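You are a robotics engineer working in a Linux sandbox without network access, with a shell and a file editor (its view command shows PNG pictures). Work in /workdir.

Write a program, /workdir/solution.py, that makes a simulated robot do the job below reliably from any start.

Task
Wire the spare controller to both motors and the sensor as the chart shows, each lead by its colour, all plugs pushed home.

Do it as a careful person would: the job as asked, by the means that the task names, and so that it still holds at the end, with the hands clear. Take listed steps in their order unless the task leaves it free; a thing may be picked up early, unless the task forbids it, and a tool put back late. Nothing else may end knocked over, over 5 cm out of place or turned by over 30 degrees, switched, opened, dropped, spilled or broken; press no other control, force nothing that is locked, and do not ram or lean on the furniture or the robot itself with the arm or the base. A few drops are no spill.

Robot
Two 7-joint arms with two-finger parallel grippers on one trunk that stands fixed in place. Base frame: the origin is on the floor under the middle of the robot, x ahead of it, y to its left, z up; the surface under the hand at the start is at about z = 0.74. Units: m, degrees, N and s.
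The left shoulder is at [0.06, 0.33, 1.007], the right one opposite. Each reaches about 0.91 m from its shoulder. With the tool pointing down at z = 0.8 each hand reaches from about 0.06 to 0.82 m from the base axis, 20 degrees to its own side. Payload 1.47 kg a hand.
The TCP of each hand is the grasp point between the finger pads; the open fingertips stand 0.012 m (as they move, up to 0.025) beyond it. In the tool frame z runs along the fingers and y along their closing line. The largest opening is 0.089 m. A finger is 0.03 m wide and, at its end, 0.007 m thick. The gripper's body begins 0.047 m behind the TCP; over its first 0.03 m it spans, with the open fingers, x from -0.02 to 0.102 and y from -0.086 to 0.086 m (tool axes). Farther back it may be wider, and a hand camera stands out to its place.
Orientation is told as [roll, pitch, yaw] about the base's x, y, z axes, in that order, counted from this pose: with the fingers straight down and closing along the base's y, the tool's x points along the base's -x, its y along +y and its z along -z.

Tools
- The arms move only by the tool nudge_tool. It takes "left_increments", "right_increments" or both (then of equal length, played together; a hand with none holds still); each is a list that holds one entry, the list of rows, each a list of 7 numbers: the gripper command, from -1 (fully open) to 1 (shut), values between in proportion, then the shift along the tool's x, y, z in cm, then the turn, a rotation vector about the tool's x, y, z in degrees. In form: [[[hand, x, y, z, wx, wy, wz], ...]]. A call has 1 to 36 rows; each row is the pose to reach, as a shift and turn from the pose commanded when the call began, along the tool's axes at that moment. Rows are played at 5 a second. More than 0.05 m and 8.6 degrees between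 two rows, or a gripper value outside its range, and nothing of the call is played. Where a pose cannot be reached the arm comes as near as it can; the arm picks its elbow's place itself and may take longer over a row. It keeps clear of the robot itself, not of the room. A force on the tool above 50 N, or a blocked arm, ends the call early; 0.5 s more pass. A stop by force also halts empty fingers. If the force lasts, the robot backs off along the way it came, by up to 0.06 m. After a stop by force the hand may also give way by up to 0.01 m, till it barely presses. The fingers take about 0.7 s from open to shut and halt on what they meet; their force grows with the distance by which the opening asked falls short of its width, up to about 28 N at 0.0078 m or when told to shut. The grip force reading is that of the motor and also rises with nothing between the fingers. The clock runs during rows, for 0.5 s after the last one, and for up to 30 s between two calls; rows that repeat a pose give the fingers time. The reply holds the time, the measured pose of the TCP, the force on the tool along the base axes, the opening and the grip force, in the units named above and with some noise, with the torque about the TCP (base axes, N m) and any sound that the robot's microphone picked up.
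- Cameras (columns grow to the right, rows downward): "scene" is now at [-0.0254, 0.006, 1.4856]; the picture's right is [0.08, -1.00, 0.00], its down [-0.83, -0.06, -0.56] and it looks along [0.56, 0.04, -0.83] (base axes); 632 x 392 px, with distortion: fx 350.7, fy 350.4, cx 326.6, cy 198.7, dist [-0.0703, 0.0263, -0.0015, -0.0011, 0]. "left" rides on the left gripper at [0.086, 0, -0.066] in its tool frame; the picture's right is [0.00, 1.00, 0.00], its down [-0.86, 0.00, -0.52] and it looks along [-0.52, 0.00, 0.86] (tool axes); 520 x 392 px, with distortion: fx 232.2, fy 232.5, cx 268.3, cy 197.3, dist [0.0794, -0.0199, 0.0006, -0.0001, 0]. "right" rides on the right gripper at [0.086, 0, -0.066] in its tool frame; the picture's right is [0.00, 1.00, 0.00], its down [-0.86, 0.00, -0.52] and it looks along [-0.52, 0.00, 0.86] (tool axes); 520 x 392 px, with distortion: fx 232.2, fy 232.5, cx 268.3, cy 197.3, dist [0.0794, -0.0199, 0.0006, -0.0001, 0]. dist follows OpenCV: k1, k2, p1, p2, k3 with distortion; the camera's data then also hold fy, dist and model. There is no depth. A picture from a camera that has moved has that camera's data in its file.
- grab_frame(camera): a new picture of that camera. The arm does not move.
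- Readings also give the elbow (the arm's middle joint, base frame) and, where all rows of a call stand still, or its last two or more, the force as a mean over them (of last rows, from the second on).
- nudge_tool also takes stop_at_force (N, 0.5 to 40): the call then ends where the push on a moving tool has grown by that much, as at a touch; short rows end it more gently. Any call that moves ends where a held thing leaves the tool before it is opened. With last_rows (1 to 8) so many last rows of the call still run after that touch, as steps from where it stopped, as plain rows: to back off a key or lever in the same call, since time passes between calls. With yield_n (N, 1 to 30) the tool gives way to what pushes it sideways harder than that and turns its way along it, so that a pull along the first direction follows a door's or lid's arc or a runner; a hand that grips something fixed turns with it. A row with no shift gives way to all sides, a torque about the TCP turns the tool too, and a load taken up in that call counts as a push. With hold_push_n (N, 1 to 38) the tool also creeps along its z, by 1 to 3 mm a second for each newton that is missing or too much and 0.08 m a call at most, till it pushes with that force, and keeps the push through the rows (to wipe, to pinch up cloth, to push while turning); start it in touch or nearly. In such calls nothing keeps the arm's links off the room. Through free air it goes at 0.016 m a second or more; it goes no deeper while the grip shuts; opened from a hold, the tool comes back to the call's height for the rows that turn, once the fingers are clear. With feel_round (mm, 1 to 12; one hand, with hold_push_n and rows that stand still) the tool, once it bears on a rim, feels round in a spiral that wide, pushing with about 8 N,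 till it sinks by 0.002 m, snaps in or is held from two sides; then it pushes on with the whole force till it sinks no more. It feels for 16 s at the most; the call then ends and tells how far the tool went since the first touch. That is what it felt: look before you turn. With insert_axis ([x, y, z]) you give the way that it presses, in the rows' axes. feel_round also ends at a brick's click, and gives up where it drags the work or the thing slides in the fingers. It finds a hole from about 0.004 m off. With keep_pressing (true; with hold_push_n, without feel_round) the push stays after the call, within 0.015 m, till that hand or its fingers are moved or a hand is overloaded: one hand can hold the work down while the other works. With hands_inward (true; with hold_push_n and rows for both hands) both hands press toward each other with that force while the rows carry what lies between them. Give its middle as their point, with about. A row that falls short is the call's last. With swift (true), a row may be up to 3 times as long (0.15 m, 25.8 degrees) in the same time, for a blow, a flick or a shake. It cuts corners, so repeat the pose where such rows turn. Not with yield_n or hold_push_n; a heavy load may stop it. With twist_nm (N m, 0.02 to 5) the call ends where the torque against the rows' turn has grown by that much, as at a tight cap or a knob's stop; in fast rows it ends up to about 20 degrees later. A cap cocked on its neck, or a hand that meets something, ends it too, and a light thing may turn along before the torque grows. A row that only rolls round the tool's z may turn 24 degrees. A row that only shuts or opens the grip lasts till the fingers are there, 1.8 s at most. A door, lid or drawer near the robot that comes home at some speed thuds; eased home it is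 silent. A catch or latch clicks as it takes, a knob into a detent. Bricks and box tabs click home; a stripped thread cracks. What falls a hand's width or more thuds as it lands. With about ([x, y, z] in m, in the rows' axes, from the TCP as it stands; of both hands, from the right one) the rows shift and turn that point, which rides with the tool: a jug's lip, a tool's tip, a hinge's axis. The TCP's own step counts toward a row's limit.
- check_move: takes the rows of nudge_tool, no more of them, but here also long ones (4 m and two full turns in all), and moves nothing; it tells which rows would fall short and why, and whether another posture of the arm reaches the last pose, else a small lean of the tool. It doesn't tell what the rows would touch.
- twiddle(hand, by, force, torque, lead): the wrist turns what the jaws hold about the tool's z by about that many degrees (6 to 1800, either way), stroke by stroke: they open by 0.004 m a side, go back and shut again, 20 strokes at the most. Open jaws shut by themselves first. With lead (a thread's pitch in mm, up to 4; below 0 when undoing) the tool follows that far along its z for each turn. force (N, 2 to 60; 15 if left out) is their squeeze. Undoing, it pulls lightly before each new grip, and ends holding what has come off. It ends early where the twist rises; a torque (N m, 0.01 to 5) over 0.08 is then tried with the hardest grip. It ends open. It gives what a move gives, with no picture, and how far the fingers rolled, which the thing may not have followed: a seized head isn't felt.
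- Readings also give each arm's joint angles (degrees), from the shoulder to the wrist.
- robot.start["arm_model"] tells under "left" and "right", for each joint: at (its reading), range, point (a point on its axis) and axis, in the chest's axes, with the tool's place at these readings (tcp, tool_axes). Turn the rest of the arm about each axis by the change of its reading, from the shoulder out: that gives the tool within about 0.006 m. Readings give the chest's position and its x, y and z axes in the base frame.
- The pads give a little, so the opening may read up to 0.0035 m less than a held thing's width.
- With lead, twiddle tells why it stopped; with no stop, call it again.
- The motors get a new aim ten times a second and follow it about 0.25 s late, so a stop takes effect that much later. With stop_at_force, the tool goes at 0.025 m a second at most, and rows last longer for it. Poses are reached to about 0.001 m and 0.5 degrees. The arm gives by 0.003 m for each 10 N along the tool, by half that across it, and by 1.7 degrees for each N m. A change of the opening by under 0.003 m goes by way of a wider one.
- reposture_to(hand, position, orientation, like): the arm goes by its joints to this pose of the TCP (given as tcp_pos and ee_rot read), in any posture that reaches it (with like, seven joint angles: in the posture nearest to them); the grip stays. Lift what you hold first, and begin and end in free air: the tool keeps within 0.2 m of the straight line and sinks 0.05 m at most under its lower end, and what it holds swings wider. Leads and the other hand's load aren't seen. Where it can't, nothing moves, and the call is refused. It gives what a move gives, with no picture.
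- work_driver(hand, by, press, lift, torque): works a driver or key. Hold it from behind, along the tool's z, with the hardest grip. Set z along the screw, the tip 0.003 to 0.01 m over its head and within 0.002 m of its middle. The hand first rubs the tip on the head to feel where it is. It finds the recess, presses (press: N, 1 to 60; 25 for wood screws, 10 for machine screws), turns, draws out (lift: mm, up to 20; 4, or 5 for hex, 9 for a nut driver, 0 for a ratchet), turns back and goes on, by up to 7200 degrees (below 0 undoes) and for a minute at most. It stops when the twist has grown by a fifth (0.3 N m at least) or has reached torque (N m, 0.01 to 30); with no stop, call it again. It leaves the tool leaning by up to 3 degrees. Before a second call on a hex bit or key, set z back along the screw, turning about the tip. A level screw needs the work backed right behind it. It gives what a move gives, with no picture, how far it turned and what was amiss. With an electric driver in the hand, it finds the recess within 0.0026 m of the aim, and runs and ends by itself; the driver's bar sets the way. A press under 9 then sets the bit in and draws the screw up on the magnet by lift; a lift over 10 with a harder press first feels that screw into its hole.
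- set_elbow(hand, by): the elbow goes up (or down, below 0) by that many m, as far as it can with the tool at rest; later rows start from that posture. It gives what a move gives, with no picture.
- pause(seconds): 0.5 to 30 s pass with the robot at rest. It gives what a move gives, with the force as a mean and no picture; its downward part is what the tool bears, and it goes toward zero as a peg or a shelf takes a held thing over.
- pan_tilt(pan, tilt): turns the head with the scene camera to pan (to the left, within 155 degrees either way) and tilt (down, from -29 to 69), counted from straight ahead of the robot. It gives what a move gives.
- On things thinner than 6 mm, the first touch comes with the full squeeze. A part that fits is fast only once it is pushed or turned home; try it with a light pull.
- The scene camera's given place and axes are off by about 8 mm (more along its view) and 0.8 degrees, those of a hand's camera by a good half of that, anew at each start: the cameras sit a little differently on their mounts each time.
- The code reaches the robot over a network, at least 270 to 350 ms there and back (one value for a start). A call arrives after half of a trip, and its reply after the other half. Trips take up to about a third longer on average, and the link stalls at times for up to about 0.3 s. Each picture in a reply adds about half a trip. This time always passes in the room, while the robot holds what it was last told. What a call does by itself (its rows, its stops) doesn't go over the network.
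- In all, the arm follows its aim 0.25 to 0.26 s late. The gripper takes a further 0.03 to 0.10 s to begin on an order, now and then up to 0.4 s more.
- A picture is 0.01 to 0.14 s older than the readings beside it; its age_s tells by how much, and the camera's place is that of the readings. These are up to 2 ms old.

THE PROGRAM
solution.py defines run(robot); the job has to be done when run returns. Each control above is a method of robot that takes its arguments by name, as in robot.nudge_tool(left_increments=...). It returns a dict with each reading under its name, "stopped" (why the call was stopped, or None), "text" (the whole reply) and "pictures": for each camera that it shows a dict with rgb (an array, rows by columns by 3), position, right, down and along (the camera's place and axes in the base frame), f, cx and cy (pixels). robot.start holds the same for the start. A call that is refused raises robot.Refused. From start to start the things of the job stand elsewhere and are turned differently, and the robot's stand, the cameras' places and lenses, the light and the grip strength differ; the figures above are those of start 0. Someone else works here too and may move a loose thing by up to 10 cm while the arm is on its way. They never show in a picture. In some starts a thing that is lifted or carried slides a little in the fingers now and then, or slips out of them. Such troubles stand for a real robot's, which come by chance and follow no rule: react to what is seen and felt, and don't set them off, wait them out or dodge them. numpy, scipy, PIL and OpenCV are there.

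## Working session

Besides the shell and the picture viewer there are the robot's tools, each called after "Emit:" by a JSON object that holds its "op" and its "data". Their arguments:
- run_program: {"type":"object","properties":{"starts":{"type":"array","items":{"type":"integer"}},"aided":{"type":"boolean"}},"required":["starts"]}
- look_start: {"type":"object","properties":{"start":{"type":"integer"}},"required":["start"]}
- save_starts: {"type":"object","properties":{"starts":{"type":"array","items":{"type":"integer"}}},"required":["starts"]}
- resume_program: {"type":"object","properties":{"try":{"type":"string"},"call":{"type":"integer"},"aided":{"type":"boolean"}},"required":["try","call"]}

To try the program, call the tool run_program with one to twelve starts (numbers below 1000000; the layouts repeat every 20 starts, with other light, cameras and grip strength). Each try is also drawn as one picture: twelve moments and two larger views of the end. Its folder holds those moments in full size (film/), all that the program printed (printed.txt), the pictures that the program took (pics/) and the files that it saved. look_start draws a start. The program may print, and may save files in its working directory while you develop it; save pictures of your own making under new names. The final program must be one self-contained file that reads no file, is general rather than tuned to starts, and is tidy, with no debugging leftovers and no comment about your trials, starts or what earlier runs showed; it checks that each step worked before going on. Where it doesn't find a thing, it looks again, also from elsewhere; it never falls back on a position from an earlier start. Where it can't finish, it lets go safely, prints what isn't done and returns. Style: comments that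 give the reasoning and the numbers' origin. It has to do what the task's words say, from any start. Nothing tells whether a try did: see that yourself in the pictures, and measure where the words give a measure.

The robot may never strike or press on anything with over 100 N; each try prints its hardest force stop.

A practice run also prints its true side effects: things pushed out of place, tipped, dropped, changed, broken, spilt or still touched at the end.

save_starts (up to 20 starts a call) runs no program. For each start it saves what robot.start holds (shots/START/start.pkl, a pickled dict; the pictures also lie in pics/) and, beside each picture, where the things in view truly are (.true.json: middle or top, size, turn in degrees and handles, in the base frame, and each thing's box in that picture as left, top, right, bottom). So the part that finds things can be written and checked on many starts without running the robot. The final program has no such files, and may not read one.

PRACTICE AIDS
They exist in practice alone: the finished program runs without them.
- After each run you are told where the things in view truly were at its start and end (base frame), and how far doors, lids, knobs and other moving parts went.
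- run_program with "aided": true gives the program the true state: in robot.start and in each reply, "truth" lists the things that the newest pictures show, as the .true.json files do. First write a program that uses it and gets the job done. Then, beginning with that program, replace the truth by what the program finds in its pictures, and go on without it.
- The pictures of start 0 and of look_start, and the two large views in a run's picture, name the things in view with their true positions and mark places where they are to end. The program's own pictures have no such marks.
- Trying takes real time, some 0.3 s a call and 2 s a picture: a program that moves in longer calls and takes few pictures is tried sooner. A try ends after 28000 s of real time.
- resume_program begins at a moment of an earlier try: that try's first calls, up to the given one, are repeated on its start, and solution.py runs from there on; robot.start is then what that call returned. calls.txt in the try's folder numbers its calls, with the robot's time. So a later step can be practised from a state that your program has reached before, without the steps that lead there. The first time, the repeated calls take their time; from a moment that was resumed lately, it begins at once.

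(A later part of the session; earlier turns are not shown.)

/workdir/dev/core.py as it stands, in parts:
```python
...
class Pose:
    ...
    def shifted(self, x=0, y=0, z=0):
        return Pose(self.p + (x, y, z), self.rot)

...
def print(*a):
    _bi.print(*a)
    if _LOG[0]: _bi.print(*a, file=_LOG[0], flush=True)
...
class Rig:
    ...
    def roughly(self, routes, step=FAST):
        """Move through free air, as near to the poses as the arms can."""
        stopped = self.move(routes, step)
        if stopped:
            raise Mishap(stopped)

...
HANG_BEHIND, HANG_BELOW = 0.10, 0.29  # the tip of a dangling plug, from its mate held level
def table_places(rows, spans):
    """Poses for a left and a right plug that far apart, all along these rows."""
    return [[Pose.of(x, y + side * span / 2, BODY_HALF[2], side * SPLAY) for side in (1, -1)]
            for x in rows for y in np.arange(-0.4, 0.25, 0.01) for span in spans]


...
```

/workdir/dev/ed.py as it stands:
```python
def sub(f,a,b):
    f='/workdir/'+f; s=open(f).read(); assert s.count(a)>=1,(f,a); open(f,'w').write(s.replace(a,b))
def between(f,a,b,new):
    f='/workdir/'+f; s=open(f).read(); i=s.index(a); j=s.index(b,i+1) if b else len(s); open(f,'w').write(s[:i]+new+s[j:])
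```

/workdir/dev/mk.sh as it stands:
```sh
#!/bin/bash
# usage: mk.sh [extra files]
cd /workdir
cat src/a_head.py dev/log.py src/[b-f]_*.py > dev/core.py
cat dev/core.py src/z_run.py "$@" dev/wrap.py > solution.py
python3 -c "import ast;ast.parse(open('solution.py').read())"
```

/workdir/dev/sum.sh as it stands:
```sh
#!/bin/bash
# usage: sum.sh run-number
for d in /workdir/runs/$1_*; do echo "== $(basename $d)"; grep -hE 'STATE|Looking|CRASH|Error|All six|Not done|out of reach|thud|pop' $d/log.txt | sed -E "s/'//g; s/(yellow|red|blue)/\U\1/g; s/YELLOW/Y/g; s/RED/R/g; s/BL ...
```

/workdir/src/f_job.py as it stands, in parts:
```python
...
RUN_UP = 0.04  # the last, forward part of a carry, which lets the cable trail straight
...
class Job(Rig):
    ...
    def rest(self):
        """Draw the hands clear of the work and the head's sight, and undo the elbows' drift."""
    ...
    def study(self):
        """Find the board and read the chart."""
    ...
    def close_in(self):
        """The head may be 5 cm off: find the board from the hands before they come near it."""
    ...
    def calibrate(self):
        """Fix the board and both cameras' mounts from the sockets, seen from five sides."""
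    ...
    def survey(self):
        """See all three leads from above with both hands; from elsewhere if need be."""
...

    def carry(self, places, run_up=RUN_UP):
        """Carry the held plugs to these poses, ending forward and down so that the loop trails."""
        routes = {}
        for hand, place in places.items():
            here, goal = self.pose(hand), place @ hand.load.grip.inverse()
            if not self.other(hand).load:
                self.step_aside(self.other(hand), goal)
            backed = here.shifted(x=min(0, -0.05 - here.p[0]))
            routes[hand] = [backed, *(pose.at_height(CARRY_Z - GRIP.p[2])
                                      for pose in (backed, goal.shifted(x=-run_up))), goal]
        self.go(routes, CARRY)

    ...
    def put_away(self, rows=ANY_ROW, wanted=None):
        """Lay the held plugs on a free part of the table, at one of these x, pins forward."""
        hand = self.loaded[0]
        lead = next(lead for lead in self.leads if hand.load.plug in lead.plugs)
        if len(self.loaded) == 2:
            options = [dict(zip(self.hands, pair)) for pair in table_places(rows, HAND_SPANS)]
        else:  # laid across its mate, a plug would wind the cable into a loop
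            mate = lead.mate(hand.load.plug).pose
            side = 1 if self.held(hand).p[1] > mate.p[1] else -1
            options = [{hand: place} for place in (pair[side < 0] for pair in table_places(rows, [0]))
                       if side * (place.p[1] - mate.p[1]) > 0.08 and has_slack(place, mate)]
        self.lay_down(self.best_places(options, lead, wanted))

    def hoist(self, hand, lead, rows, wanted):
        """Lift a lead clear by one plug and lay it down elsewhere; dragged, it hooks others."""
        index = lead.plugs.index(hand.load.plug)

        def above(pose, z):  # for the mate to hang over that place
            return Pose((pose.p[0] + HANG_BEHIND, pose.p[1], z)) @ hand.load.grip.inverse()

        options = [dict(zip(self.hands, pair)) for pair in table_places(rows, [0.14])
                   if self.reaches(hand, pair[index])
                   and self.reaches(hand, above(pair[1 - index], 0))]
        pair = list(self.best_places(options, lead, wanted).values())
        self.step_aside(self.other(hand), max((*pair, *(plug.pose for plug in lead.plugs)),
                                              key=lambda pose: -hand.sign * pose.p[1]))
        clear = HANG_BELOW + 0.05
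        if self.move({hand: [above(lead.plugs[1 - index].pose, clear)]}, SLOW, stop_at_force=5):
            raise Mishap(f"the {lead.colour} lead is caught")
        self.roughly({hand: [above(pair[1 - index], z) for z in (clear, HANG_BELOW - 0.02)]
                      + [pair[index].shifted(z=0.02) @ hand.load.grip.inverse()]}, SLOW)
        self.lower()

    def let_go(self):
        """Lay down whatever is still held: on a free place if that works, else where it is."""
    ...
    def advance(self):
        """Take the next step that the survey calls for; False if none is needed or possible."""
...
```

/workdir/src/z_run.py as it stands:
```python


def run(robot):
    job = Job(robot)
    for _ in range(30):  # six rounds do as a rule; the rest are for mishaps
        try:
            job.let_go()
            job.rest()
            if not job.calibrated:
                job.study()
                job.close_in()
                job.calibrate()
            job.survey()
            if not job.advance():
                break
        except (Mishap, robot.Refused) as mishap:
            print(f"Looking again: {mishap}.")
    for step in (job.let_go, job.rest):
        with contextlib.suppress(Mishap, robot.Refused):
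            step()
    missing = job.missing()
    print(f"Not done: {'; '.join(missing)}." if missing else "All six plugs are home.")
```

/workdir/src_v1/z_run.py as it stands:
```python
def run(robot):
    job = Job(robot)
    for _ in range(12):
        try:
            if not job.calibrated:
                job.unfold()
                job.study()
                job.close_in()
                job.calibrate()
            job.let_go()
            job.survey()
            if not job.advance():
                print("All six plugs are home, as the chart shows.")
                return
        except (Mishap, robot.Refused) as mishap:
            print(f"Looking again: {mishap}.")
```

```bash
cd /workdir && python3 - <<'E'
import sys; sys.path.insert(0,'dev')
from ed import *
sub('src/f_job.py','def carry(self, places, run_up=RUN_UP):','def carry(self, places):')
sub('src/f_job.py','goal.shifted(x=-run_up)','goal.shifted(x=-RUN_UP)')
sub('src/f_job.py','''            options = [{hand: place} for place in (pair[side < 0] for pair in table_places(rows, [0]))
                       if side''','''            places = [left if side > 0 else right for left, right in table_places(rows, [0])]
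            options = [{hand: place} for place in places
                       if side''')
open('src/z_run.py','w').write('''def run(robot):
    job, idle_rounds = Job(robot), 0
    for _ in range(30):  # six rounds do as a rule; the rest are for mishaps
        try:
            job.let_go()
            job.rest()
            if not job.calibrated:
                job.study()
                job.close_in()
                job.calibrate()
            job.survey()
            if not job.advance():
                idle_rounds += 1
                if not job.missing() or idle_rounds == 3:
                    break
        except (Mishap, robot.Refused) as mishap:
            print(f"Looking again: {mishap}.")
    for step in (job.let_go, job.rest):
        with contextlib.suppress(Mishap, robot.Refused):
            step()
    missing = job.missing()
    print(f"Not done: {'; '.join(missing)}." if missing else "All six plugs are home.")
''')
E
bash dev/mk.sh
```

```text
(no output)
```

Emit:
{"op": "run_program", "data": {"starts": [63,69,71,72,74,61,68,67]}}

```text
start 63: the program ran to its end; ended at 401 s after 212 calls; force stops 0; side effects: none; picture: runs/017_start63/film.png
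truly, at the start (base frame, m): yellow lead middle [0.311, -0.181, 0.743]; yellow plug middle [0.374, -0.096, 0.746], turned -71.0 degrees; yellow plug middle [0.412, -0.21, 0.746], turned -71.0 degrees; red lead middle [0.261, 0.134, 0.743]; red plug middle [0.322, 0.22, 0.746], turned -70.0 degrees; red plug middle [0.363, 0.108, 0.746], turned -70.0 degrees; blue lead middle [0.289, -0.005, 0.743]; blue plug middle [0.371, 0.061, 0.746], turned -86.0 degrees; blue plug middle [0.38, -0.058, 0.746], turned -86.0 degrees; wiring chart middle [0.748, 0.034, 0.873], turned -108.0 degrees
truly, at the end (base frame, m): yellow lead middle [0.368, 0.098, 0.772]; yellow plug middle [0.448, 0.185, 0.779], turned -90.0 degrees; yellow plug middle [0.448, 0.011, 0.779], turned -90.0 degrees; red lead middle [0.373, -0.011, 0.772]; red plug middle [0.448, 0.087, 0.779], turned -90.0 degrees; red plug middle [0.448, -0.11, 0.779], turned -90.0 degrees; blue lead middle [0.367, -0.108, 0.769]; blue plug middle [0.448, -0.027, 0.779], turned -90.0 degrees; blue plug middle [0.448, -0.19, 0.779], turned -90.0 degrees; ballast block middle [0.462, 0.5, 0.755], turned -93.0 degrees; blue thumb nut middle [0.467, 0.435, 0.747], turned -90.0 degrees; ballast block middle [0.462, 0.565, 0.755], turned -86.0 degrees; counterweight disc middle [0.552, 0.431, 0.744], turned -90.0 degrees; counterweight disc middle [0.552, 0.503, 0.744], turned -90.0 degrees; contest ball middle [0.647, 0.475, 0.77], turned 90.0 degrees; counterweight disc middle [0.552, 0.575, 0.744], turned -90.0 degrees
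All six plugs are home.
real time 419

start 69: the program ran to its end; ended at 500 s after 262 calls; force stops 0; side effects: none; picture: runs/017_start69/film.png
truly, at the start (base frame, m): yellow lead middle [0.256, -0.223, 0.743]; yellow plug middle [0.361, -0.213, 0.746], turned -120.0 degrees; yellow plug middle [0.302, -0.318, 0.746], turned -120.0 degrees; red lead middle [0.22, -0.099, 0.743]; red plug middle [0.266, -0.005, 0.746], turned -61.0 degrees; red plug middle [0.324, -0.109, 0.747], turned -61.0 degrees; blue lead middle [0.322, -0.085, 0.743]; blue plug middle [0.407, -0.023, 0.746], turned -89.0 degrees; blue plug middle [0.41, -0.143, 0.746], turned -89.0 degrees; wiring chart middle [0.691, -0.2, 0.873], turned -98.0 degrees
truly, at the end (base frame, m): yellow lead middle [0.368, -0.002, 0.77]; yellow plug middle [0.448, 0.085, 0.778], turned -90.0 degrees; yellow plug middle [0.448, -0.089, 0.779], turned -90.0 degrees; red lead middle [0.372, -0.107, 0.767]; red plug middle [0.448, -0.013, 0.778], turned -90.0 degrees; red plug middle [0.448, -0.209, 0.778], turned -93.0 degrees; blue lead middle [0.367, -0.208, 0.77]; blue plug middle [0.448, -0.127, 0.779], turned -90.0 degrees; blue plug middle [0.448, -0.29, 0.779], turned -90.0 degrees; ballast block middle [0.462, 0.465, 0.755], turned -86.0 degrees; ballast block middle [0.462, 0.4, 0.755], turned -93.0 degrees; blue thumb nut middle [0.467, 0.335, 0.747], turned -90.0 degrees; counterweight disc middle [0.552, 0.475, 0.744], turned -90.0 degrees; counterweight disc middle [0.552, 0.403, 0.744], turned -90.0 degrees; counterweight disc middle [0.552, 0.331, 0.744], turned -90.0 degrees; contest ball middle [0.647, 0.375, 0.77], turned 90.0 degrees
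All six plugs are home.
real time 606

start 71: the program ran to its end; ended at 552 s after 244 calls; force stops 0; side effects: none; picture: runs/017_start71/film.png
truly, at the start (base frame, m): yellow lead middle [0.322, -0.119, 0.743]; yellow plug middle [0.427, -0.11, 0.746], turned -120.0 degrees; yellow plug middle [0.367, -0.214, 0.746], turned -120.0 degrees; red lead middle [0.369, 0.122, 0.744]; red plug middle [0.395, 0.224, 0.746], turned -51.0 degrees; red plug middle [0.478, 0.125, 0.746], turned -54.0 degrees; blue lead middle [0.362, 0.109, 0.743]; blue plug middle [0.456, 0.156, 0.746], turned -98.0 degrees; blue plug middle [0.439, 0.038, 0.746], turned -97.0 degrees; blue thumb nut middle [0.517, 0.435, 0.747], turned -90.0 degrees
truly, at the end (base frame, m): yellow lead middle [0.419, 0.098, 0.765]; yellow plug middle [0.498, 0.185, 0.778], turned -90.0 degrees; yellow plug middle [0.498, 0.011, 0.779], turned -90.0 degrees; red lead middle [0.423, -0.012, 0.769]; red plug middle [0.497, 0.087, 0.779], turned -90.0 degrees; red plug middle [0.498, -0.11, 0.779], turned -90.0 degrees; blue lead middle [0.417, -0.108, 0.77]; blue plug middle [0.498, -0.027, 0.779], turned -90.0 degrees; blue plug middle [0.498, -0.19, 0.779], turned -90.0 degrees; ballast block middle [0.512, 0.5, 0.755], turned -93.0 degrees; blue thumb nut middle [0.517, 0.435, 0.747], turned -90.0 degrees; ballast block middle [0.512, 0.565, 0.755], turned -86.0 degrees; counterweight disc middle [0.602, 0.431, 0.744], turned -90.0 degrees; counterweight disc middle [0.602, 0.503, 0.744], turned -90.0 degrees; counterweight disc middle [0.602, 0.575, 0.744], turned -90.0 degrees; contest ball middle [0.697, 0.475, 0.77], turned 90.0 degrees
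All six plugs are home.
real time 608

start 72: the program ran to its end; ended at 333 s after 179 calls; force stops 0; side effects: none; picture: runs/017_start72/film.png
truly, at the start (base frame, m): yellow lead middle [0.296, -0.138, 0.744]; yellow plug middle [0.355, -0.051, 0.747], turned -68.0 degrees; yellow plug middle [0.398, -0.164, 0.746], turned -70.0 degrees; red lead middle [0.307, 0.151, 0.743]; red plug middle [0.397, 0.205, 0.746], turned -94.0 degrees; red plug middle [0.389, 0.085, 0.746], turned -94.0 degrees; blue lead middle [0.325, -0.043, 0.743]; blue plug middle [0.41, 0.017, 0.746], turned -90.0 degrees; blue plug middle [0.412, -0.103, 0.746], turned -89.0 degrees
truly, at the end (base frame, m): yellow lead middle [0.368, 0.048, 0.772]; yellow plug middle [0.448, 0.135, 0.779], turned -90.0 degrees; yellow plug middle [0.448, -0.039, 0.779], turned -90.0 degrees; red lead middle [0.373, -0.061, 0.772]; red plug middle [0.448, 0.037, 0.778], turned -90.0 degrees; red plug middle [0.448, -0.16, 0.779], turned -90.0 degrees; blue lead middle [0.367, -0.158, 0.769]; blue plug middle [0.448, -0.077, 0.779], turned -90.0 degrees; blue plug middle [0.448, -0.24, 0.779], turned -90.0 degrees; ballast block middle [0.462, 0.45, 0.755], turned -93.0 degrees; ballast block middle [0.462, 0.515, 0.755], turned -86.0 degrees; blue thumb nut middle [0.467, 0.385, 0.747], turned -90.0 degrees; counterweight disc middle [0.552, 0.453, 0.744], turned -90.0 degrees; counterweight disc middle [0.552, 0.381, 0.744], turned -90.0 degrees; counterweight disc middle [0.552, 0.525, 0.744], turned -90.0 degrees; contest ball middle [0.647, 0.425, 0.77], turned 90.0 degrees
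All six plugs are home.
real time 356

start 74: the program ran to its end; ended at 391 s after 209 calls; force stops 0; side effects: none; picture: runs/017_start74/film.png
truly, at the start (base frame, m): yellow lead middle [0.312, -0.183, 0.743]; yellow plug middle [0.381, -0.104, 0.746], turned -76.0 degrees; yellow plug middle [0.41, -0.221, 0.746], turned -76.0 degrees; red lead middle [0.249, 0.114, 0.743]; red plug middle [0.296, 0.208, 0.746], turned -61.0 degrees; red plug middle [0.354, 0.103, 0.746], turned -61.0 degrees; blue lead middle [0.314, -0.008, 0.743]; blue plug middle [0.4, 0.053, 0.746], turned -89.0 degrees; blue plug middle [0.402, -0.067, 0.746], turned -89.0 degrees; wiring chart middle [0.709, -0.01, 0.873], turned -83.0 degrees
truly, at the end (base frame, m): yellow lead middle [0.368, 0.098, 0.77]; yellow plug middle [0.448, 0.185, 0.779], turned -90.0 degrees; yellow plug middle [0.448, 0.011, 0.778], turned -90.0 degrees; red lead middle [0.373, -0.011, 0.77]; red plug middle [0.448, 0.087, 0.779], turned -90.0 degrees; red plug middle [0.448, -0.11, 0.779], turned -90.0 degrees; blue lead middle [0.367, -0.108, 0.767]; blue plug middle [0.448, -0.027, 0.778], turned -90.0 degrees; blue plug middle [0.448, -0.19, 0.779], turned -90.0 degrees; ballast block middle [0.462, 0.5, 0.755], turned -93.0 degrees; blue thumb nut middle [0.467, 0.435, 0.747], turned -90.0 degrees; ballast block middle [0.462, 0.565, 0.755], turned -86.0 degrees; counterweight disc middle [0.552, 0.431, 0.744], turned -90.0 degrees; counterweight disc middle [0.552, 0.503, 0.744], turned -90.0 degrees; contest ball middle [0.647, 0.475, 0.77], turned 90.0 degrees; counterweight disc middle [0.552, 0.575, 0.744], turned -90.0 degrees
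All six plugs are home.
real time 451

start 61: the program ran to its end; ended at 355 s after 186 calls; force stops 0; side effects: none; picture: runs/017_start61/film.png
truly, at the start (base frame, m): yellow lead middle [0.266, -0.01, 0.744]; yellow plug middle [0.371, -0.005, 0.746], turned -122.0 degrees; yellow plug middle [0.308, -0.106, 0.746], turned -120.0 degrees; red lead middle [0.291, 0.205, 0.743]; red plug middle [0.396, 0.214, 0.746], turned -120.0 degrees; red plug middle [0.336, 0.11, 0.746], turned -120.0 degrees; blue lead middle [0.27, 0.002, 0.743]; blue plug middle [0.352, 0.066, 0.746], turned -87.0 degrees; blue plug middle [0.361, -0.054, 0.746], turned -87.0 degrees; wiring chart middle [0.711, 0.063, 0.873], turned -87.0 degrees; blue thumb nut middle [0.467, 0.435, 0.747], turned -90.0 degrees; counterweight disc middle [0.552, 0.431, 0.744], turned -90.0 degrees; ballast block middle [0.462, 0.5, 0.755], turned -93.0 degrees
truly, at the end (base frame, m): yellow lead middle [0.368, 0.098, 0.771]; yellow plug middle [0.448, 0.185, 0.778], turned -90.0 degrees; yellow plug middle [0.448, 0.011, 0.779], turned -90.0 degrees; red lead middle [0.373, -0.011, 0.77]; red plug middle [0.448, 0.087, 0.778], turned -90.0 degrees; red plug middle [0.448, -0.11, 0.779], turned -90.0 degrees; blue lead middle [0.367, -0.108, 0.767]; blue plug middle [0.448, -0.027, 0.778], turned -90.0 degrees; blue plug middle [0.448, -0.19, 0.779], turned -90.0 degrees; ballast block middle [0.462, 0.5, 0.755], turned -93.0 degrees; blue thumb nut middle [0.467, 0.435, 0.747], turned -90.0 degrees; ballast block middle [0.462, 0.565, 0.755], turned -86.0 degrees; counterweight disc middle [0.552, 0.431, 0.744], turned -90.0 degrees; counterweight disc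 middle [0.552, 0.503, 0.744], turned -90.0 degrees; contest ball middle [0.647, 0.475, 0.77], turned 90.0 degrees; counterweight disc middle [0.552, 0.575, 0.744], turned -90.0 degrees
All six plugs are home.
real time 527

start 68: the program ran to its end; ended at 343 s after 183 calls; force stops 0; side effects: none; picture: runs/017_start68/film.png
truly, at the start (base frame, m): yellow lead middle [0.301, -0.149, 0.743]; yellow plug middle [0.35, -0.057, 0.746], turned -63.0 degrees; yellow plug middle [0.405, -0.163, 0.746], turned -63.0 degrees; red lead middle [0.296, 0.285, 0.743]; red plug middle [0.388, 0.336, 0.746], turned -96.0 degrees; red plug middle [0.375, 0.217, 0.746], turned -96.0 degrees; blue lead middle [0.295, 0.077, 0.743]; blue plug middle [0.359, 0.161, 0.746], turned -72.0 degrees; blue plug middle [0.395, 0.046, 0.746], turned -72.0 degrees; wiring chart middle [0.742, 0.087, 0.873], turned -86.0 degrees; counterweight disc middle [0.552, 0.531, 0.744], turned -90.0 degrees; blue thumb nut middle [0.467, 0.535, 0.747], turned -90.0 degrees; contest ball middle [0.647, 0.575, 0.77], turned 90.0 degrees; ball ring middle [0.647, 0.575, 0.744], turned 90.0 degrees; counterweight disc middle [0.552, 0.603, 0.744], turned -90.0 degrees; ballast block middle [0.462, 0.6, 0.755], turned -93.0 degrees
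truly, at the end (base frame, m): yellow lead middle [0.368, 0.198, 0.771]; yellow plug middle [0.448, 0.285, 0.779], turned -90.0 degrees; yellow plug middle [0.448, 0.111, 0.779], turned -90.0 degrees; red lead middle [0.373, 0.089, 0.77]; red plug middle [0.448, 0.187, 0.779], turned -90.0 degrees; red plug middle [0.448, -0.01, 0.778], turned -90.0 degrees; blue lead middle [0.367, -0.008, 0.771]; blue plug middle [0.448, 0.073, 0.779], turned -90.0 degrees; blue plug middle [0.448, -0.09, 0.779], turned -90.0 degrees; blue thumb nut middle [0.467, 0.535, 0.747], turned -90.0 degrees; ballast block middle [0.462, 0.6, 0.755], turned -93.0 degrees; counterweight disc middle [0.552, 0.531, 0.744], turned -90.0 degrees; counterweight disc middle [0.552, 0.603, 0.744], turned -90.0 degrees; contest ball middle [0.647, 0.575, 0.77], turned 90.0 degrees; ballast block middle [0.462, 0.665, 0.755], turned -86.0 degrees; ball ring middle [0.647, 0.575, 0.744], turned 90.0 degrees
All six plugs are home.
real time 383

start 67: the program ran to its end; ended at 356 s after 185 calls; force stops 0; side effects: none; picture: runs/017_start67/film.png
truly, at the start (base frame, m): yellow lead middle [0.351, -0.054, 0.743]; yellow plug middle [0.456, -0.05, 0.746], turned -122.0 degrees; yellow plug middle [0.392, -0.151, 0.746], turned -122.0 degrees; red lead middle [0.416, 0.263, 0.743]; red plug middle [0.518, 0.29, 0.746], turned -110.0 degrees; red plug middle [0.477, 0.177, 0.746], turned -110.0 degrees; blue lead middle [0.383, 0.081, 0.743]; blue plug middle [0.478, 0.126, 0.746], turned -99.0 degrees; blue plug middle [0.459, 0.008, 0.746], turned -99.0 degrees; blue thumb nut middle [0.567, 0.485, 0.747], turned -90.0 degrees; counterweight disc middle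 [0.652, 0.481, 0.744], turned -90.0 degrees; ballast block middle [0.562, 0.55, 0.755], turned -93.0 degrees; wiring chart middle [0.812, 0.064, 0.873], turned -90.0 degrees; counterweight disc middle [0.652, 0.553, 0.744], turned -90.0 degrees
truly, at the end (base frame, m): yellow lead middle [0.468, 0.148, 0.771]; yellow plug middle [0.548, 0.235, 0.779], turned -90.0 degrees; yellow plug middle [0.548, 0.061, 0.779], turned -90.0 degrees; red lead middle [0.473, 0.039, 0.768]; red plug middle [0.548, 0.137, 0.778], turned -89.0 degrees; red plug middle [0.548, -0.059, 0.778], turned -91.0 degrees; blue lead middle [0.467, -0.058, 0.769]; blue plug middle [0.548, 0.023, 0.778], turned -90.0 degrees; blue plug middle [0.548, -0.14, 0.778], turned -90.0 degrees; blue thumb nut middle [0.567, 0.485, 0.747], turned -90.0 degrees; ballast block middle [0.562, 0.55, 0.755], turned -93.0 degrees; ballast block middle [0.562, 0.615, 0.755], turned -86.0 degrees; counterweight disc middle [0.652, 0.481, 0.744], turned -90.0 degrees; counterweight disc middle [0.652, 0.553, 0.744], turned -90.0 degrees; counterweight disc middle [0.652, 0.625, 0.744], turned -90.0 degrees; contest ball middle [0.747, 0.525, 0.77], turned 90.0 degrees
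All six plugs are home.
real time 401
```

```bash
cd /workdir && bash dev/sum.sh 017
```

```text
== 017_start61
# STATE {R: [Y, B], Y: [R, B, Y], B: [Y]}
# STATE {R: [B], Y: [R, B], B: []}
# STATE {R: [], Y: [R]}
# STATE {Y: []}
# STATE {}
All six plugs are home.
== 017_start63
# STATE {R: [Y, B], Y: [R, B], B: [Y]}
# STATE {R: [Y, B], Y: [R, B, Y], B: []}
# STATE {R: [Y], Y: [R, Y]}
# STATE {R: [], Y: [R]}
# STATE {Y: []}
# STATE {}
All six plugs are home.
== 017_start67
# STATE {R: [B], Y: [R, B], B: [Y]}
# STATE {R: [], Y: [R], B: [Y]}
# STATE {Y: [], B: [Y]}
# STATE {B: []}
# STATE {}
All six plugs are home.
== 017_start68
# STATE {R: [B], Y: [R, B], B: [Y]}
# STATE {R: [], Y: [R], B: [Y]}
# STATE {Y: [], B: [Y]}
# STATE {B: []}
# STATE {}
All six plugs are home.
== 017_start69
# STATE {R: [B, R], Y: [B, R], B: [R, Y]}
# STATE {R: [B], Y: [B], B: [Y]}
# STATE {R: [], Y: [B], B: [Y, B]}
# STATE {Y: [B], B: [Y, B]}
# STATE {Y: [], B: [Y]}
# STATE {B: []}
# STATE {}
All six plugs are home.
== 017_start71
# STATE {R: [Y, B, R], Y: [R, B], B: [R, Y]}
# STATE {R: [Y, B], Y: [B], B: [Y]}
# STATE {R: [Y], Y: [], B: [R, Y]}
# STATE {R: [], B: [R]}
# STATE {R: [], B: []}
# STATE {B: []}
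# STATE {}
All six plugs are home.
== 017_start72
# STATE {R: [Y, B], Y: [R, B, Y], B: [Y]}
# STATE {R: [B], Y: [R, B], B: []}
# STATE {R: [], Y: [R]}
# STATE {Y: []}
# STATE {}
All six plugs are home.
== 017_start74
# STATE {R: [Y, B], Y: [R, B], B: [Y]}
# STATE {R: [Y, B], Y: [R, B, Y], B: []}
# STATE {R: [Y], Y: [R, Y]}
# STATE {R: [], Y: [R]}
# STATE {Y: []}
# STATE {}
All six plugs are home.
```

View /workdir/runs/017_start71/film.png

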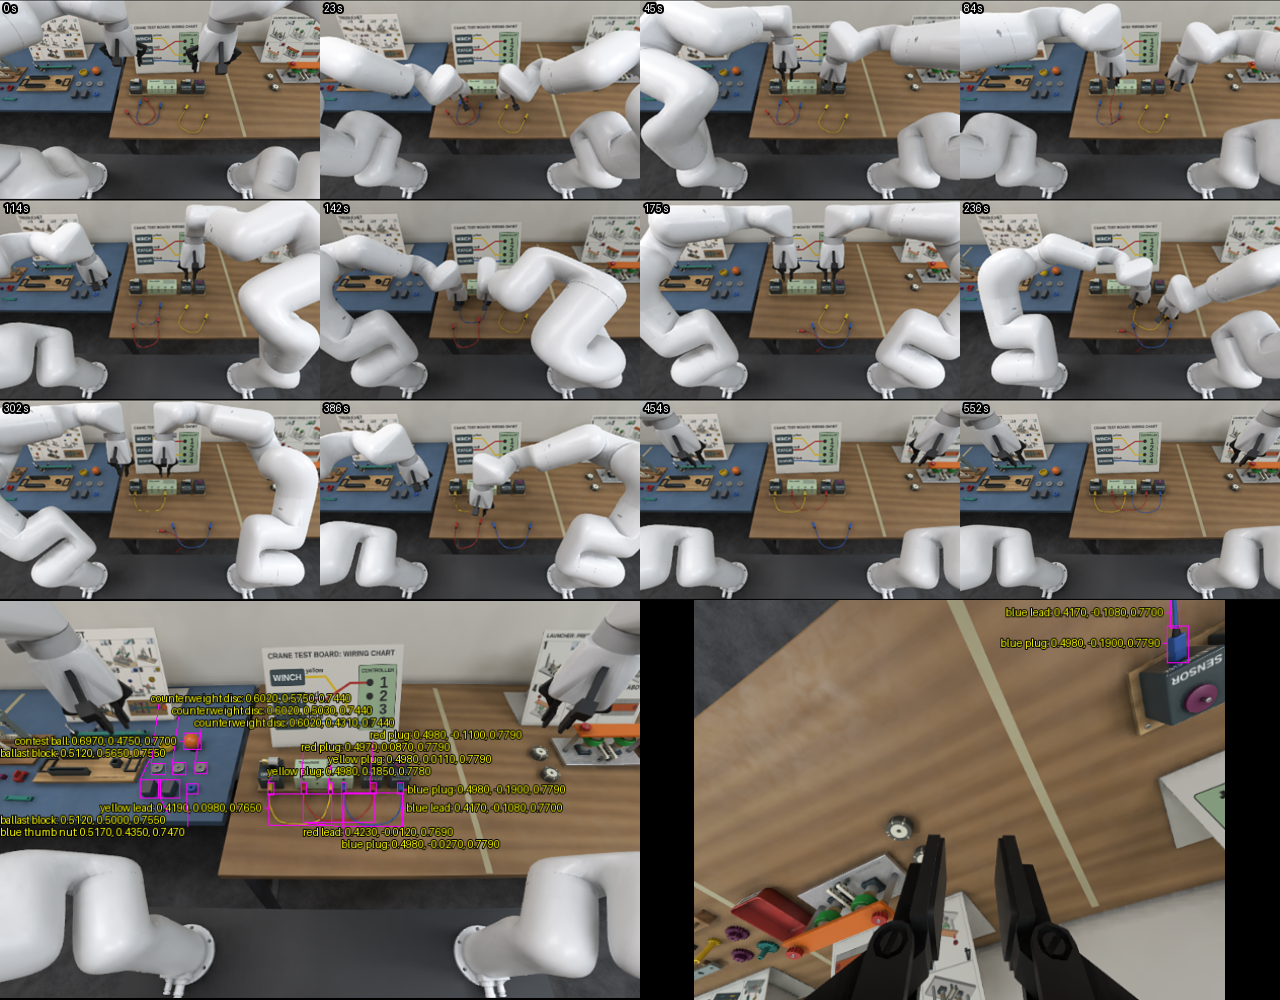

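```bash
cd /workdir && cat dev/sv.py && python3 dev/sv.py 017_start71
```

```text
# top-down maps of each survey: sv.py run [first last]
import sys; sys.path.insert(0,'/workdir/dev')
import core; from rec import *
from core import lattice
V,rig,t=views(sys.argv[1],core)
L=t.split('\n'); ims=[]; cur=[]
for l in L:
    if 'grab_' in l and 'scene' not in l: cur=(cur+[int(l.split()[0])])[-2:]
    if l.startswith('# STATE') or 'not all plugs' in l:
        P=lattice(np.arange(0.03,-0.33,-0.002),np.arange(0.32,-0.52,-0.002),0.01)
        a=[np.stack([V[c].sample(V[c].rgb[...,k],P) for k in range(3)],-1) for c in cur]
        mid=(V[cur[0]].pose.p[1]+V[cur[1]].pose.p[1])/2
        im=np.ascontiguousarray(np.where(P[...,1:2]>mid,a[0],a[1]).astype(np.uint8)[...,::-1]); cv2.putText(im,str(cur[0]),(3,14),0,0.5,(255,255,255),1); ims.append(im)
if len(sys.argv)>2: ims=ims[int(sys.argv[2]):int(sys.argv[3])]
while len(ims)%3: ims.append(ims[0]*0)
cv2.imwrite('/tmp/m.png',np.vstack([np.hstack(ims[i:i+3]) for i in range(0,len(ims),3)]))
```

View /tmp/m.png

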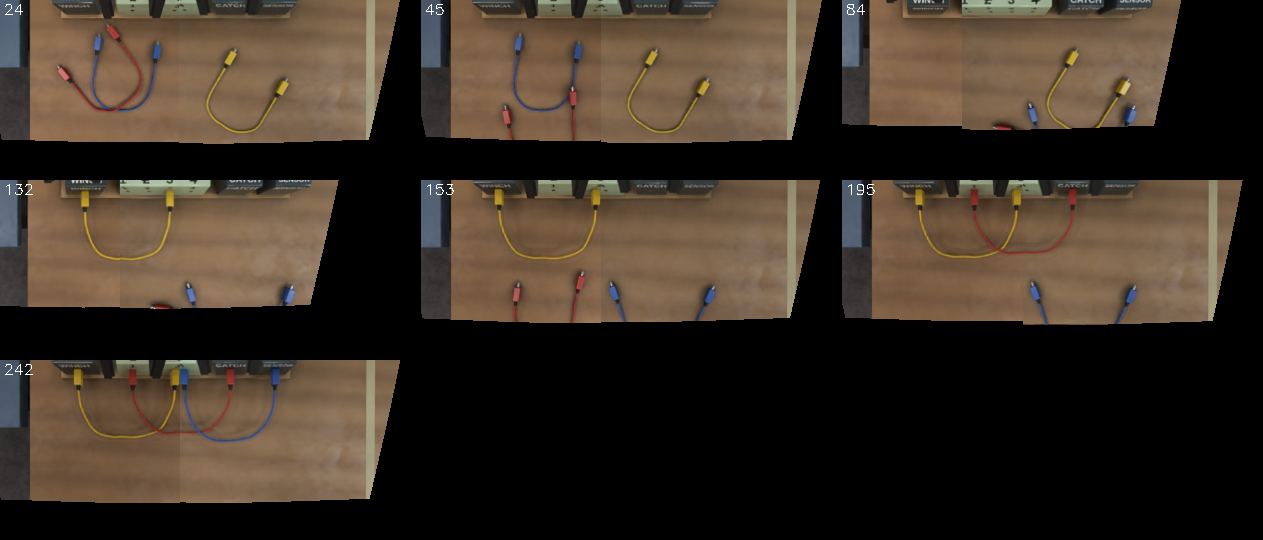

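```bash
cd /workdir && python3 - <<'E'
import sys; sys.path.insert(0,'dev')
from ed import *
sub('src/f_job.py','''        self.roughly({hand: [above(pair[1 - index], z) for z in (clear, HANG_BELOW - 0.02)]
''','''        landing = pair[1 - index].shifted(x=-0.03)  # the mate slides forward as it lies down
        self.roughly({hand: [above(landing, z) for z in (clear, HANG_BELOW - 0.02)]
''')
E
bash dev/mk.sh dev/inject.py
```

```text
(no output)
```

Emit:
{"op": "run_program", "data": {"starts": [44,51,49,52,40,41,43,46], "aided": true}}

```text
start 44: the program ran to its end; ended at 630 s after 273 calls; force stops 0; side effects: none; picture: runs/018_start44/film.png
truly, at the start (base frame, m): yellow lead middle [0.334, -0.125, 0.743]; yellow plug middle [0.43, -0.081, 0.746], turned -100.0 degrees; yellow plug middle [0.409, -0.199, 0.746], turned -100.0 degrees; red lead middle [0.361, 0.093, 0.744]; red plug middle [0.417, 0.179, 0.746], turned -70.0 degrees; red plug middle [0.465, 0.074, 0.746], turned -66.0 degrees; blue lead middle [0.374, 0.069, 0.743]; blue plug middle [0.459, 0.131, 0.746], turned -89.0 degrees; blue plug middle [0.462, 0.011, 0.746], turned -88.0 degrees
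truly, at the end (base frame, m): yellow lead middle [0.418, 0.148, 0.77]; yellow plug middle [0.498, 0.235, 0.778], turned -90.0 degrees; yellow plug middle [0.498, 0.061, 0.779], turned -90.0 degrees; red lead middle [0.426, 0.044, 0.759]; red plug middle [0.498, 0.137, 0.779], turned -90.0 degrees; red plug middle [0.498, -0.058, 0.778], turned -94.0 degrees; blue lead middle [0.419, -0.058, 0.763]; blue plug middle [0.497, 0.023, 0.779], turned -90.0 degrees; blue plug middle [0.498, -0.14, 0.779], turned -90.0 degrees; blue thumb nut middle [0.517, 0.485, 0.747], turned -90.0 degrees; ballast block middle [0.512, 0.55, 0.755], turned -93.0 degrees; ballast block middle [0.512, 0.615, 0.755], turned -86.0 degrees; counterweight disc middle [0.602, 0.481, 0.744], turned -90.0 degrees; counterweight disc middle [0.602, 0.553, 0.744], turned -90.0 degrees; contest ball middle [0.697, 0.525, 0.77], turned 90.0 degrees; counterweight disc middle [0.602, 0.625, 0.744], turned -90.0 degrees
INJECT drop right red row 7/8 [-0.047 -0.057  0.037] 1 call 36
Looking again: a held thing left the tool.
INJECT drop left red row 26/36 [-0.101  0.08   0.34 ] 1 call 58
Looking again: a held thing left the tool.
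INJECT drop right blue row 4/21 [-0.063 -0.124  0.071] 2 call 85
Looking again: a held thing left the tool.
INJECT slide -0.0005 SENSOR
All six plugs are home.
real time 645

start 51: the program ran to its end; ended at 549 s after 263 calls; force stops 0; side effects: none; picture: runs/018_start51/film.png
truly, at the start (base frame, m): yellow lead middle [0.322, -0.119, 0.743]; yellow plug middle [0.427, -0.11, 0.746], turned -120.0 degrees; yellow plug middle [0.367, -0.214, 0.746], turned -120.0 degrees; red lead middle [0.369, 0.122, 0.744]; red plug middle [0.395, 0.224, 0.746], turned -51.0 degrees; red plug middle [0.478, 0.125, 0.746], turned -54.0 degrees; blue lead middle [0.362, 0.109, 0.743]; blue plug middle [0.456, 0.156, 0.746], turned -98.0 degrees; blue plug middle [0.439, 0.038, 0.746], turned -97.0 degrees; blue thumb nut middle [0.517, 0.435, 0.747], turned -90.0 degrees; counterweight disc middle [0.602, 0.431, 0.744], turned -90.0 degrees; wiring chart middle [0.793, 0.001, 0.873], turned -88.0 degrees; ballast block middle [0.512, 0.5, 0.755], turned -93.0 degrees
truly, at the end (base frame, m): yellow lead middle [0.419, 0.098, 0.764]; yellow plug middle [0.498, 0.185, 0.778], turned -90.0 degrees; yellow plug middle [0.498, 0.011, 0.778], turned -90.0 degrees; red lead middle [0.423, -0.011, 0.767]; red plug middle [0.497, 0.087, 0.779], turned -90.0 degrees; red plug middle [0.498, -0.11, 0.778], turned -90.0 degrees; blue lead middle [0.417, -0.109, 0.771]; blue plug middle [0.498, -0.027, 0.779], turned -90.0 degrees; blue plug middle [0.498, -0.19, 0.779], turned -90.0 degrees; ballast block middle [0.512, 0.5, 0.755], turned -93.0 degrees; blue thumb nut middle [0.517, 0.435, 0.747], turned -90.0 degrees; ballast block middle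 [0.512, 0.565, 0.755], turned -86.0 degrees; counterweight disc middle [0.602, 0.431, 0.744], turned -90.0 degrees; counterweight disc middle [0.602, 0.503, 0.744], turned -90.0 degrees; counterweight disc middle [0.602, 0.575, 0.744], turned -90.0 degrees; contest ball middle [0.697, 0.475, 0.77], turned 90.0 degrees
INJECT drop left red row 31/36 [-0.189  0.128  0.067] 1 call 39
Looking again: a held thing left the tool.
INJECT drop right red row 5/8 [-0.189 -0.019  0.036] 1 call 128
Looking again: a held thing left the tool.
INJECT drop left blue row 13/14 [-0.036 -0.057  0.036] 2 call 199
Looking again: a held thing left the tool.
All six plugs are home.
real time 580

start 49: the program ran to its end; ended at 611 s after 325 calls; force stops 0; side effects: none; picture: runs/018_start49/film.png
truly, at the start (base frame, m): yellow lead middle [0.256, -0.223, 0.743]; yellow plug middle [0.361, -0.213, 0.746], turned -120.0 degrees; yellow plug middle [0.302, -0.318, 0.746], turned -120.0 degrees; red lead middle [0.219, -0.099, 0.743]; red plug middle [0.266, -0.005, 0.746], turned -61.0 degrees; red plug middle [0.324, -0.11, 0.747], turned -61.0 degrees; blue lead middle [0.322, -0.085, 0.743]; blue plug middle [0.407, -0.024, 0.746], turned -89.0 degrees; blue plug middle [0.409, -0.144, 0.746], turned -89.0 degrees; wiring chart middle [0.69, -0.201, 0.873], turned -98.0 degrees
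truly, at the end (base frame, m): yellow lead middle [0.368, -0.002, 0.769]; yellow plug middle [0.448, 0.085, 0.778], turned -90.0 degrees; yellow plug middle [0.448, -0.089, 0.779], turned -90.0 degrees; red lead middle [0.373, -0.107, 0.766]; red plug middle [0.448, -0.013, 0.778], turned -90.0 degrees; red plug middle [0.448, -0.209, 0.778], turned -92.0 degrees; blue lead middle [0.367, -0.209, 0.768]; blue plug middle [0.448, -0.127, 0.779], turned -90.0 degrees; blue plug middle [0.448, -0.29, 0.778], turned -90.0 degrees; ballast block middle [0.462, 0.465, 0.755], turned -86.0 degrees; ballast block middle [0.462, 0.4, 0.755], turned -93.0 degrees; blue thumb nut middle [0.467, 0.335, 0.747], turned -90.0 degrees; counterweight disc middle [0.552, 0.475, 0.744], turned -90.0 degrees; counterweight disc middle [0.552, 0.403, 0.744], turned -90.0 degrees; counterweight disc middle [0.552, 0.331, 0.744], turned -90.0 degrees; contest ball middle [0.647, 0.375, 0.77], turned 90.0 degrees
INJECT drop left blue row 3/5 [-0.056  0.044  0.028] 1 call 63
Looking again: a held thing left the tool.
INJECT drop left blue row 6/9 [-0.057  0.079  0.036] 1 call 84
Looking again: a held thing left the tool.
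INJECT drop right blue row 2/5 [-0.052 -0.069  0.022] 2 call 114
Looking again: a held thing left the tool.
All six plugs are home.
real time 749

start 52: the program ran to its end; ended at 500 s after 256 calls; force stops 0; side effects: none; picture: runs/018_start52/film.png
truly, at the start (base frame, m): yellow lead middle [0.296, -0.138, 0.744]; yellow plug middle [0.355, -0.051, 0.747], turned -68.0 degrees; yellow plug middle [0.398, -0.164, 0.746], turned -70.0 degrees; red lead middle [0.307, 0.151, 0.743]; red plug middle [0.397, 0.205, 0.746], turned -94.0 degrees; red plug middle [0.389, 0.085, 0.746], turned -94.0 degrees; blue lead middle [0.325, -0.043, 0.743]; blue plug middle [0.41, 0.017, 0.746], turned -90.0 degrees; blue plug middle [0.412, -0.103, 0.746], turned -89.0 degrees; blue thumb nut middle [0.467, 0.385, 0.747], turned -90.0 degrees; wiring chart middle [0.713, -0.101, 0.873], turned -86.0 degrees; counterweight disc middle [0.552, 0.381, 0.744], turned -90.0 degrees; ballast block middle [0.462, 0.45, 0.755], turned -93.0 degrees
truly, at the end (base frame, m): yellow lead middle [0.368, 0.048, 0.771]; yellow plug middle [0.448, 0.135, 0.778], turned -90.0 degrees; yellow plug middle [0.448, -0.039, 0.779], turned -90.0 degrees; red lead middle [0.373, -0.061, 0.771]; red plug middle [0.448, 0.037, 0.779], turned -90.0 degrees; red plug middle [0.448, -0.16, 0.779], turned -90.0 degrees; blue lead middle [0.367, -0.158, 0.769]; blue plug middle [0.448, -0.077, 0.779], turned -90.0 degrees; blue plug middle [0.448, -0.24, 0.779], turned -90.0 degrees; ballast block middle [0.462, 0.45, 0.755], turned -93.0 degrees; ballast block middle [0.462, 0.515, 0.755], turned -86.0 degrees; blue thumb nut middle [0.467, 0.385, 0.747],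 turned -90.0 degrees; counterweight disc middle [0.552, 0.453, 0.744], turned -90.0 degrees; counterweight disc middle [0.552, 0.381, 0.744], turned -90.0 degrees; counterweight disc middle [0.552, 0.525, 0.744], turned -90.0 degrees; contest ball middle [0.647, 0.425, 0.77], turned 90.0 degrees
INJECT drop left yellow row 4/5 [-0.108 -0.032  0.036] 1 call 35
Looking again: a held thing left the tool.
INJECT drop left blue row 6/7 [-0.061  0.076  0.037] 1 call 87
Looking again: a held thing left the tool.
INJECT drop right blue row 4/5 [-0.049 -0.08   0.036] 2 call 116
Looking again: a held thing left the tool.
INJECT slide -0.003 WINCH
All six plugs are home.
real time 506

start 40: the program ran to its end; ended at 623 s after 315 calls; force stops 0; side effects: none; picture: runs/018_start40/film.png
truly, at the start (base frame, m): yellow lead middle [0.378, -0.189, 0.743]; yellow plug middle [0.456, -0.118, 0.746], turned -82.0 degrees; yellow plug middle [0.472, -0.237, 0.746], turned -82.0 degrees; red lead middle [0.399, 0.129, 0.743]; red plug middle [0.455, 0.217, 0.746], turned -67.0 degrees; red plug middle [0.502, 0.107, 0.746], turned -67.0 degrees; blue lead middle [0.381, 0.0, 0.743]; blue plug middle [0.463, 0.066, 0.746], turned -86.0 degrees; blue plug middle [0.472, -0.053, 0.746], turned -86.0 degrees; blue thumb nut middle [0.567, 0.435, 0.747], turned -90.0 degrees
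truly, at the end (base frame, m): yellow lead middle [0.468, 0.098, 0.771]; yellow plug middle [0.548, 0.185, 0.779], turned -90.0 degrees; yellow plug middle [0.548, 0.011, 0.779], turned -90.0 degrees; red lead middle [0.473, -0.011, 0.769]; red plug middle [0.548, 0.087, 0.778], turned -89.0 degrees; red plug middle [0.548, -0.11, 0.778], turned -91.0 degrees; blue lead middle [0.467, -0.108, 0.769]; blue plug middle [0.548, -0.027, 0.779], turned -90.0 degrees; blue plug middle [0.548, -0.19, 0.778], turned -90.0 degrees; ballast block middle [0.562, 0.5, 0.755], turned -93.0 degrees; blue thumb nut middle [0.567, 0.435, 0.747], turned -90.0 degrees; ballast block middle [0.562, 0.565, 0.755], turned -86.0 degrees; counterweight disc middle [0.652, 0.431, 0.744], turned -90.0 degrees; counterweight disc middle [0.652, 0.503, 0.744], turned -90.0 degrees; counterweight disc middle [0.652, 0.575, 0.744], turned -90.0 degrees; contest ball middle [0.747, 0.475, 0.77], turned 90.0 degrees
INJECT drop right blue row 3/6 [-0.09  -0.105  0.037] 1 call 36
Looking again: a held thing left the tool.
INJECT drop right yellow row 2/21 [-0.09  -0.261  0.054] 2 call 133
Looking again: a held thing left the tool.
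INJECT drop right yellow row 17/19 [-0.049 -0.021  0.047] 2 call 167
Looking again: a held thing left the tool.
Looking again: the blue plug has slid in the fingers.
Looking again: the blue plug has slid in the fingers.
INJECT slide -0.0022 SENSOR
All six plugs are home.
real time 597

start 41: the program ran to its end; ended at 444 s after 240 calls; force stops 0; side effects: none; picture: runs/018_start41/film.png
truly, at the start (base frame, m): yellow lead middle [0.266, -0.01, 0.744]; yellow plug middle [0.371, -0.005, 0.746], turned -122.0 degrees; yellow plug middle [0.308, -0.106, 0.746], turned -120.0 degrees; red lead middle [0.291, 0.205, 0.743]; red plug middle [0.396, 0.214, 0.746], turned -120.0 degrees; red plug middle [0.336, 0.11, 0.746], turned -120.0 degrees; blue lead middle [0.27, 0.002, 0.743]; blue plug middle [0.352, 0.066, 0.746], turned -87.0 degrees; blue plug middle [0.361, -0.054, 0.746], turned -87.0 degrees; wiring chart middle [0.711, 0.063, 0.873], turned -87.0 degrees; blue thumb nut middle [0.467, 0.435, 0.747], turned -90.0 degrees; counterweight disc middle [0.552, 0.431, 0.744], turned -90.0 degrees
truly, at the end (base frame, m): yellow lead middle [0.368, 0.098, 0.771]; yellow plug middle [0.448, 0.185, 0.779], turned -90.0 degrees; yellow plug middle [0.448, 0.011, 0.778], turned -90.0 degrees; red lead middle [0.373, -0.011, 0.768]; red plug middle [0.448, 0.087, 0.778], turned -90.0 degrees; red plug middle [0.448, -0.11, 0.778], turned -90.0 degrees; blue lead middle [0.368, -0.109, 0.765]; blue plug middle [0.448, -0.027, 0.779], turned -90.0 degrees; blue plug middle [0.448, -0.19, 0.778], turned -89.0 degrees; ballast block middle [0.462, 0.5, 0.755], turned -93.0 degrees; blue thumb nut middle [0.467, 0.435, 0.747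], turned -90.0 degrees; ballast block middle [0.462, 0.565, 0.755], turned -86.0 degrees; counterweight disc middle [0.552, 0.431, 0.744], turned -90.0 degrees; counterweight disc middle [0.552, 0.503, 0.744], turned -90.0 degrees; contest ball middle [0.647, 0.475, 0.77], turned 90.0 degrees; counterweight disc middle [0.552, 0.575, 0.744], turned -90.0 degrees
INJECT drop left yellow row 6/7 [-0.081  0.007  0.036] 1 call 36
Looking again: a held thing left the tool.
INJECT drop left yellow row 12/17 [-0.239  0.069  0.069] 2 call 66
Looking again: a held thing left the tool.
INJECT drop left blue row 4/5 [-0.109  0.034  0.036] 2 call 98
Looking again: a held thing left the tool.
INJECT slide -0.0026 CATCH
INJECT slide 0.0027 WINCH
All six plugs are home.
real time 599

start 43: the program ran to its end; ended at 650 s after 336 calls; force stops 0; side effects: none; picture: runs/018_start43/film.png
truly, at the start (base frame, m): yellow lead middle [0.311, -0.181, 0.743]; yellow plug middle [0.374, -0.096, 0.746], turned -71.0 degrees; yellow plug middle [0.412, -0.21, 0.746], turned -71.0 degrees; red lead middle [0.261, 0.134, 0.743]; red plug middle [0.322, 0.22, 0.746], turned -70.0 degrees; red plug middle [0.363, 0.108, 0.746], turned -70.0 degrees; blue lead middle [0.289, -0.005, 0.743]; blue plug middle [0.371, 0.061, 0.746], turned -86.0 degrees; blue plug middle [0.38, -0.058, 0.746], turned -86.0 degrees; wiring chart middle [0.748, 0.034, 0.873], turned -108.0 degrees; blue thumb nut middle [0.467, 0.435, 0.747], turned -90.0 degrees; counterweight disc middle [0.552, 0.431, 0.744], turned -90.0 degrees
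truly, at the end (base frame, m): yellow lead middle [0.368, 0.098, 0.77]; yellow plug middle [0.448, 0.185, 0.779], turned -90.0 degrees; yellow plug middle [0.448, 0.011, 0.779], turned -90.0 degrees; red lead middle [0.373, -0.011, 0.769]; red plug middle [0.448, 0.087, 0.778], turned -89.0 degrees; red plug middle [0.448, -0.11, 0.778], turned -91.0 degrees; blue lead middle [0.369, -0.109, 0.762]; blue plug middle [0.448, -0.027, 0.779], turned -90.0 degrees; blue plug middle [0.448, -0.19, 0.778], turned -90.0 degrees; ballast block middle [0.462, 0.5, 0.755], turned -93.0 degrees; blue thumb nut middle [0.467, 0.435, 0.747], turned -90.0 degrees; ballast block middle [0.462, 0.565, 0.755], turned -86.0 degrees; counterweight disc middle [0.552, 0.431, 0.744], turned -90.0 degrees; counterweight disc middle [0.552, 0.503, 0.744], turned -90.0 degrees; contest ball middle [0.647, 0.475, 0.77], turned 90.0 degrees; counterweight disc middle [0.552, 0.575, 0.744], turned -90.0 degrees
INJECT drop right blue row 4/6 [-0.082 -0.12   0.036] 1 call 65
Looking again: a held thing left the tool.
INJECT drop right yellow row 10/16 [-0.098 -0.051  0.07 ] 2 call 213
Looking again: a held thing left the tool.
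INJECT drop left yellow row 1/5 [-0.089  0.12   0.014] 2 call 246
Looking again: a held thing left the tool.
INJECT slide 0.0006 WINCH
INJECT slide 0.0008 port 4
All six plugs are home.
real time 667

start 46: the program ran to its end; ended at 451 s after 232 calls; force stops 0; side effects: none; picture: runs/018_start46/film.png
truly, at the start (base frame, m): yellow lead middle [0.344, -0.189, 0.743]; yellow plug middle [0.447, -0.169, 0.746], turned -114.0 degrees; yellow plug middle [0.398, -0.279, 0.746], turned -114.0 degrees; red lead middle [0.355, 0.082, 0.743]; red plug middle [0.407, 0.174, 0.746], turned -64.0 degrees; red plug middle [0.46, 0.066, 0.746], turned -64.0 degrees; blue lead middle [0.329, -0.056, 0.743]; blue plug middle [0.424, -0.01, 0.746], turned -99.0 degrees; blue plug middle [0.405, -0.129, 0.746], turned -99.0 degrees; wiring chart middle [0.751, -0.157, 0.873], turned -104.0 degrees; blue thumb nut middle [0.517, 0.385, 0.747], turned -90.0 degrees; counterweight disc middle [0.602, 0.381, 0.744], turned -90.0 degrees
truly, at the end (base frame, m): yellow lead middle [0.418, 0.048, 0.772]; yellow plug middle [0.498, 0.135, 0.779], turned -90.0 degrees; yellow plug middle [0.498, -0.039, 0.779], turned -90.0 degrees; red lead middle [0.423, -0.061, 0.771]; red plug middle [0.498, 0.037, 0.778], turned -90.0 degrees; red plug middle [0.498, -0.16, 0.778], turned -90.0 degrees; blue lead middle [0.417, -0.158, 0.769]; blue plug middle [0.498, -0.077, 0.779], turned -90.0 degrees; blue plug middle [0.498, -0.24, 0.779], turned -90.0 degrees; ballast block middle [0.512, 0.45, 0.755], turned -93.0 degrees; ballast block middle [0.512, 0.515, 0.755], turned -86.0 degrees; blue thumb nut middle [0.517, 0.385, 0.747], turned -90.0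 degrees; counterweight disc middle [0.602, 0.453, 0.744], turned -90.0 degrees; counterweight disc middle [0.602, 0.381, 0.744], turned -90.0 degrees; counterweight disc middle [0.602, 0.525, 0.744], turned -90.0 degrees; contest ball middle [0.697, 0.425, 0.77], turned 90.0 degrees
INJECT drop left yellow row 1/7 [-0.065 -0.144  0.037] 1 call 36
Looking again: a held thing left the tool.
INJECT drop left yellow row 1/5 [-0.065 -0.144  0.014] 1 call 54
Looking again: a held thing left the tool.
INJECT drop left yellow row 14/17 [-0.191 -0.142  0.042] 2 call 82
Looking again: a held thing left the tool.
INJECT slide 0.002 SENSOR
All six plugs are home.
real time 437
```

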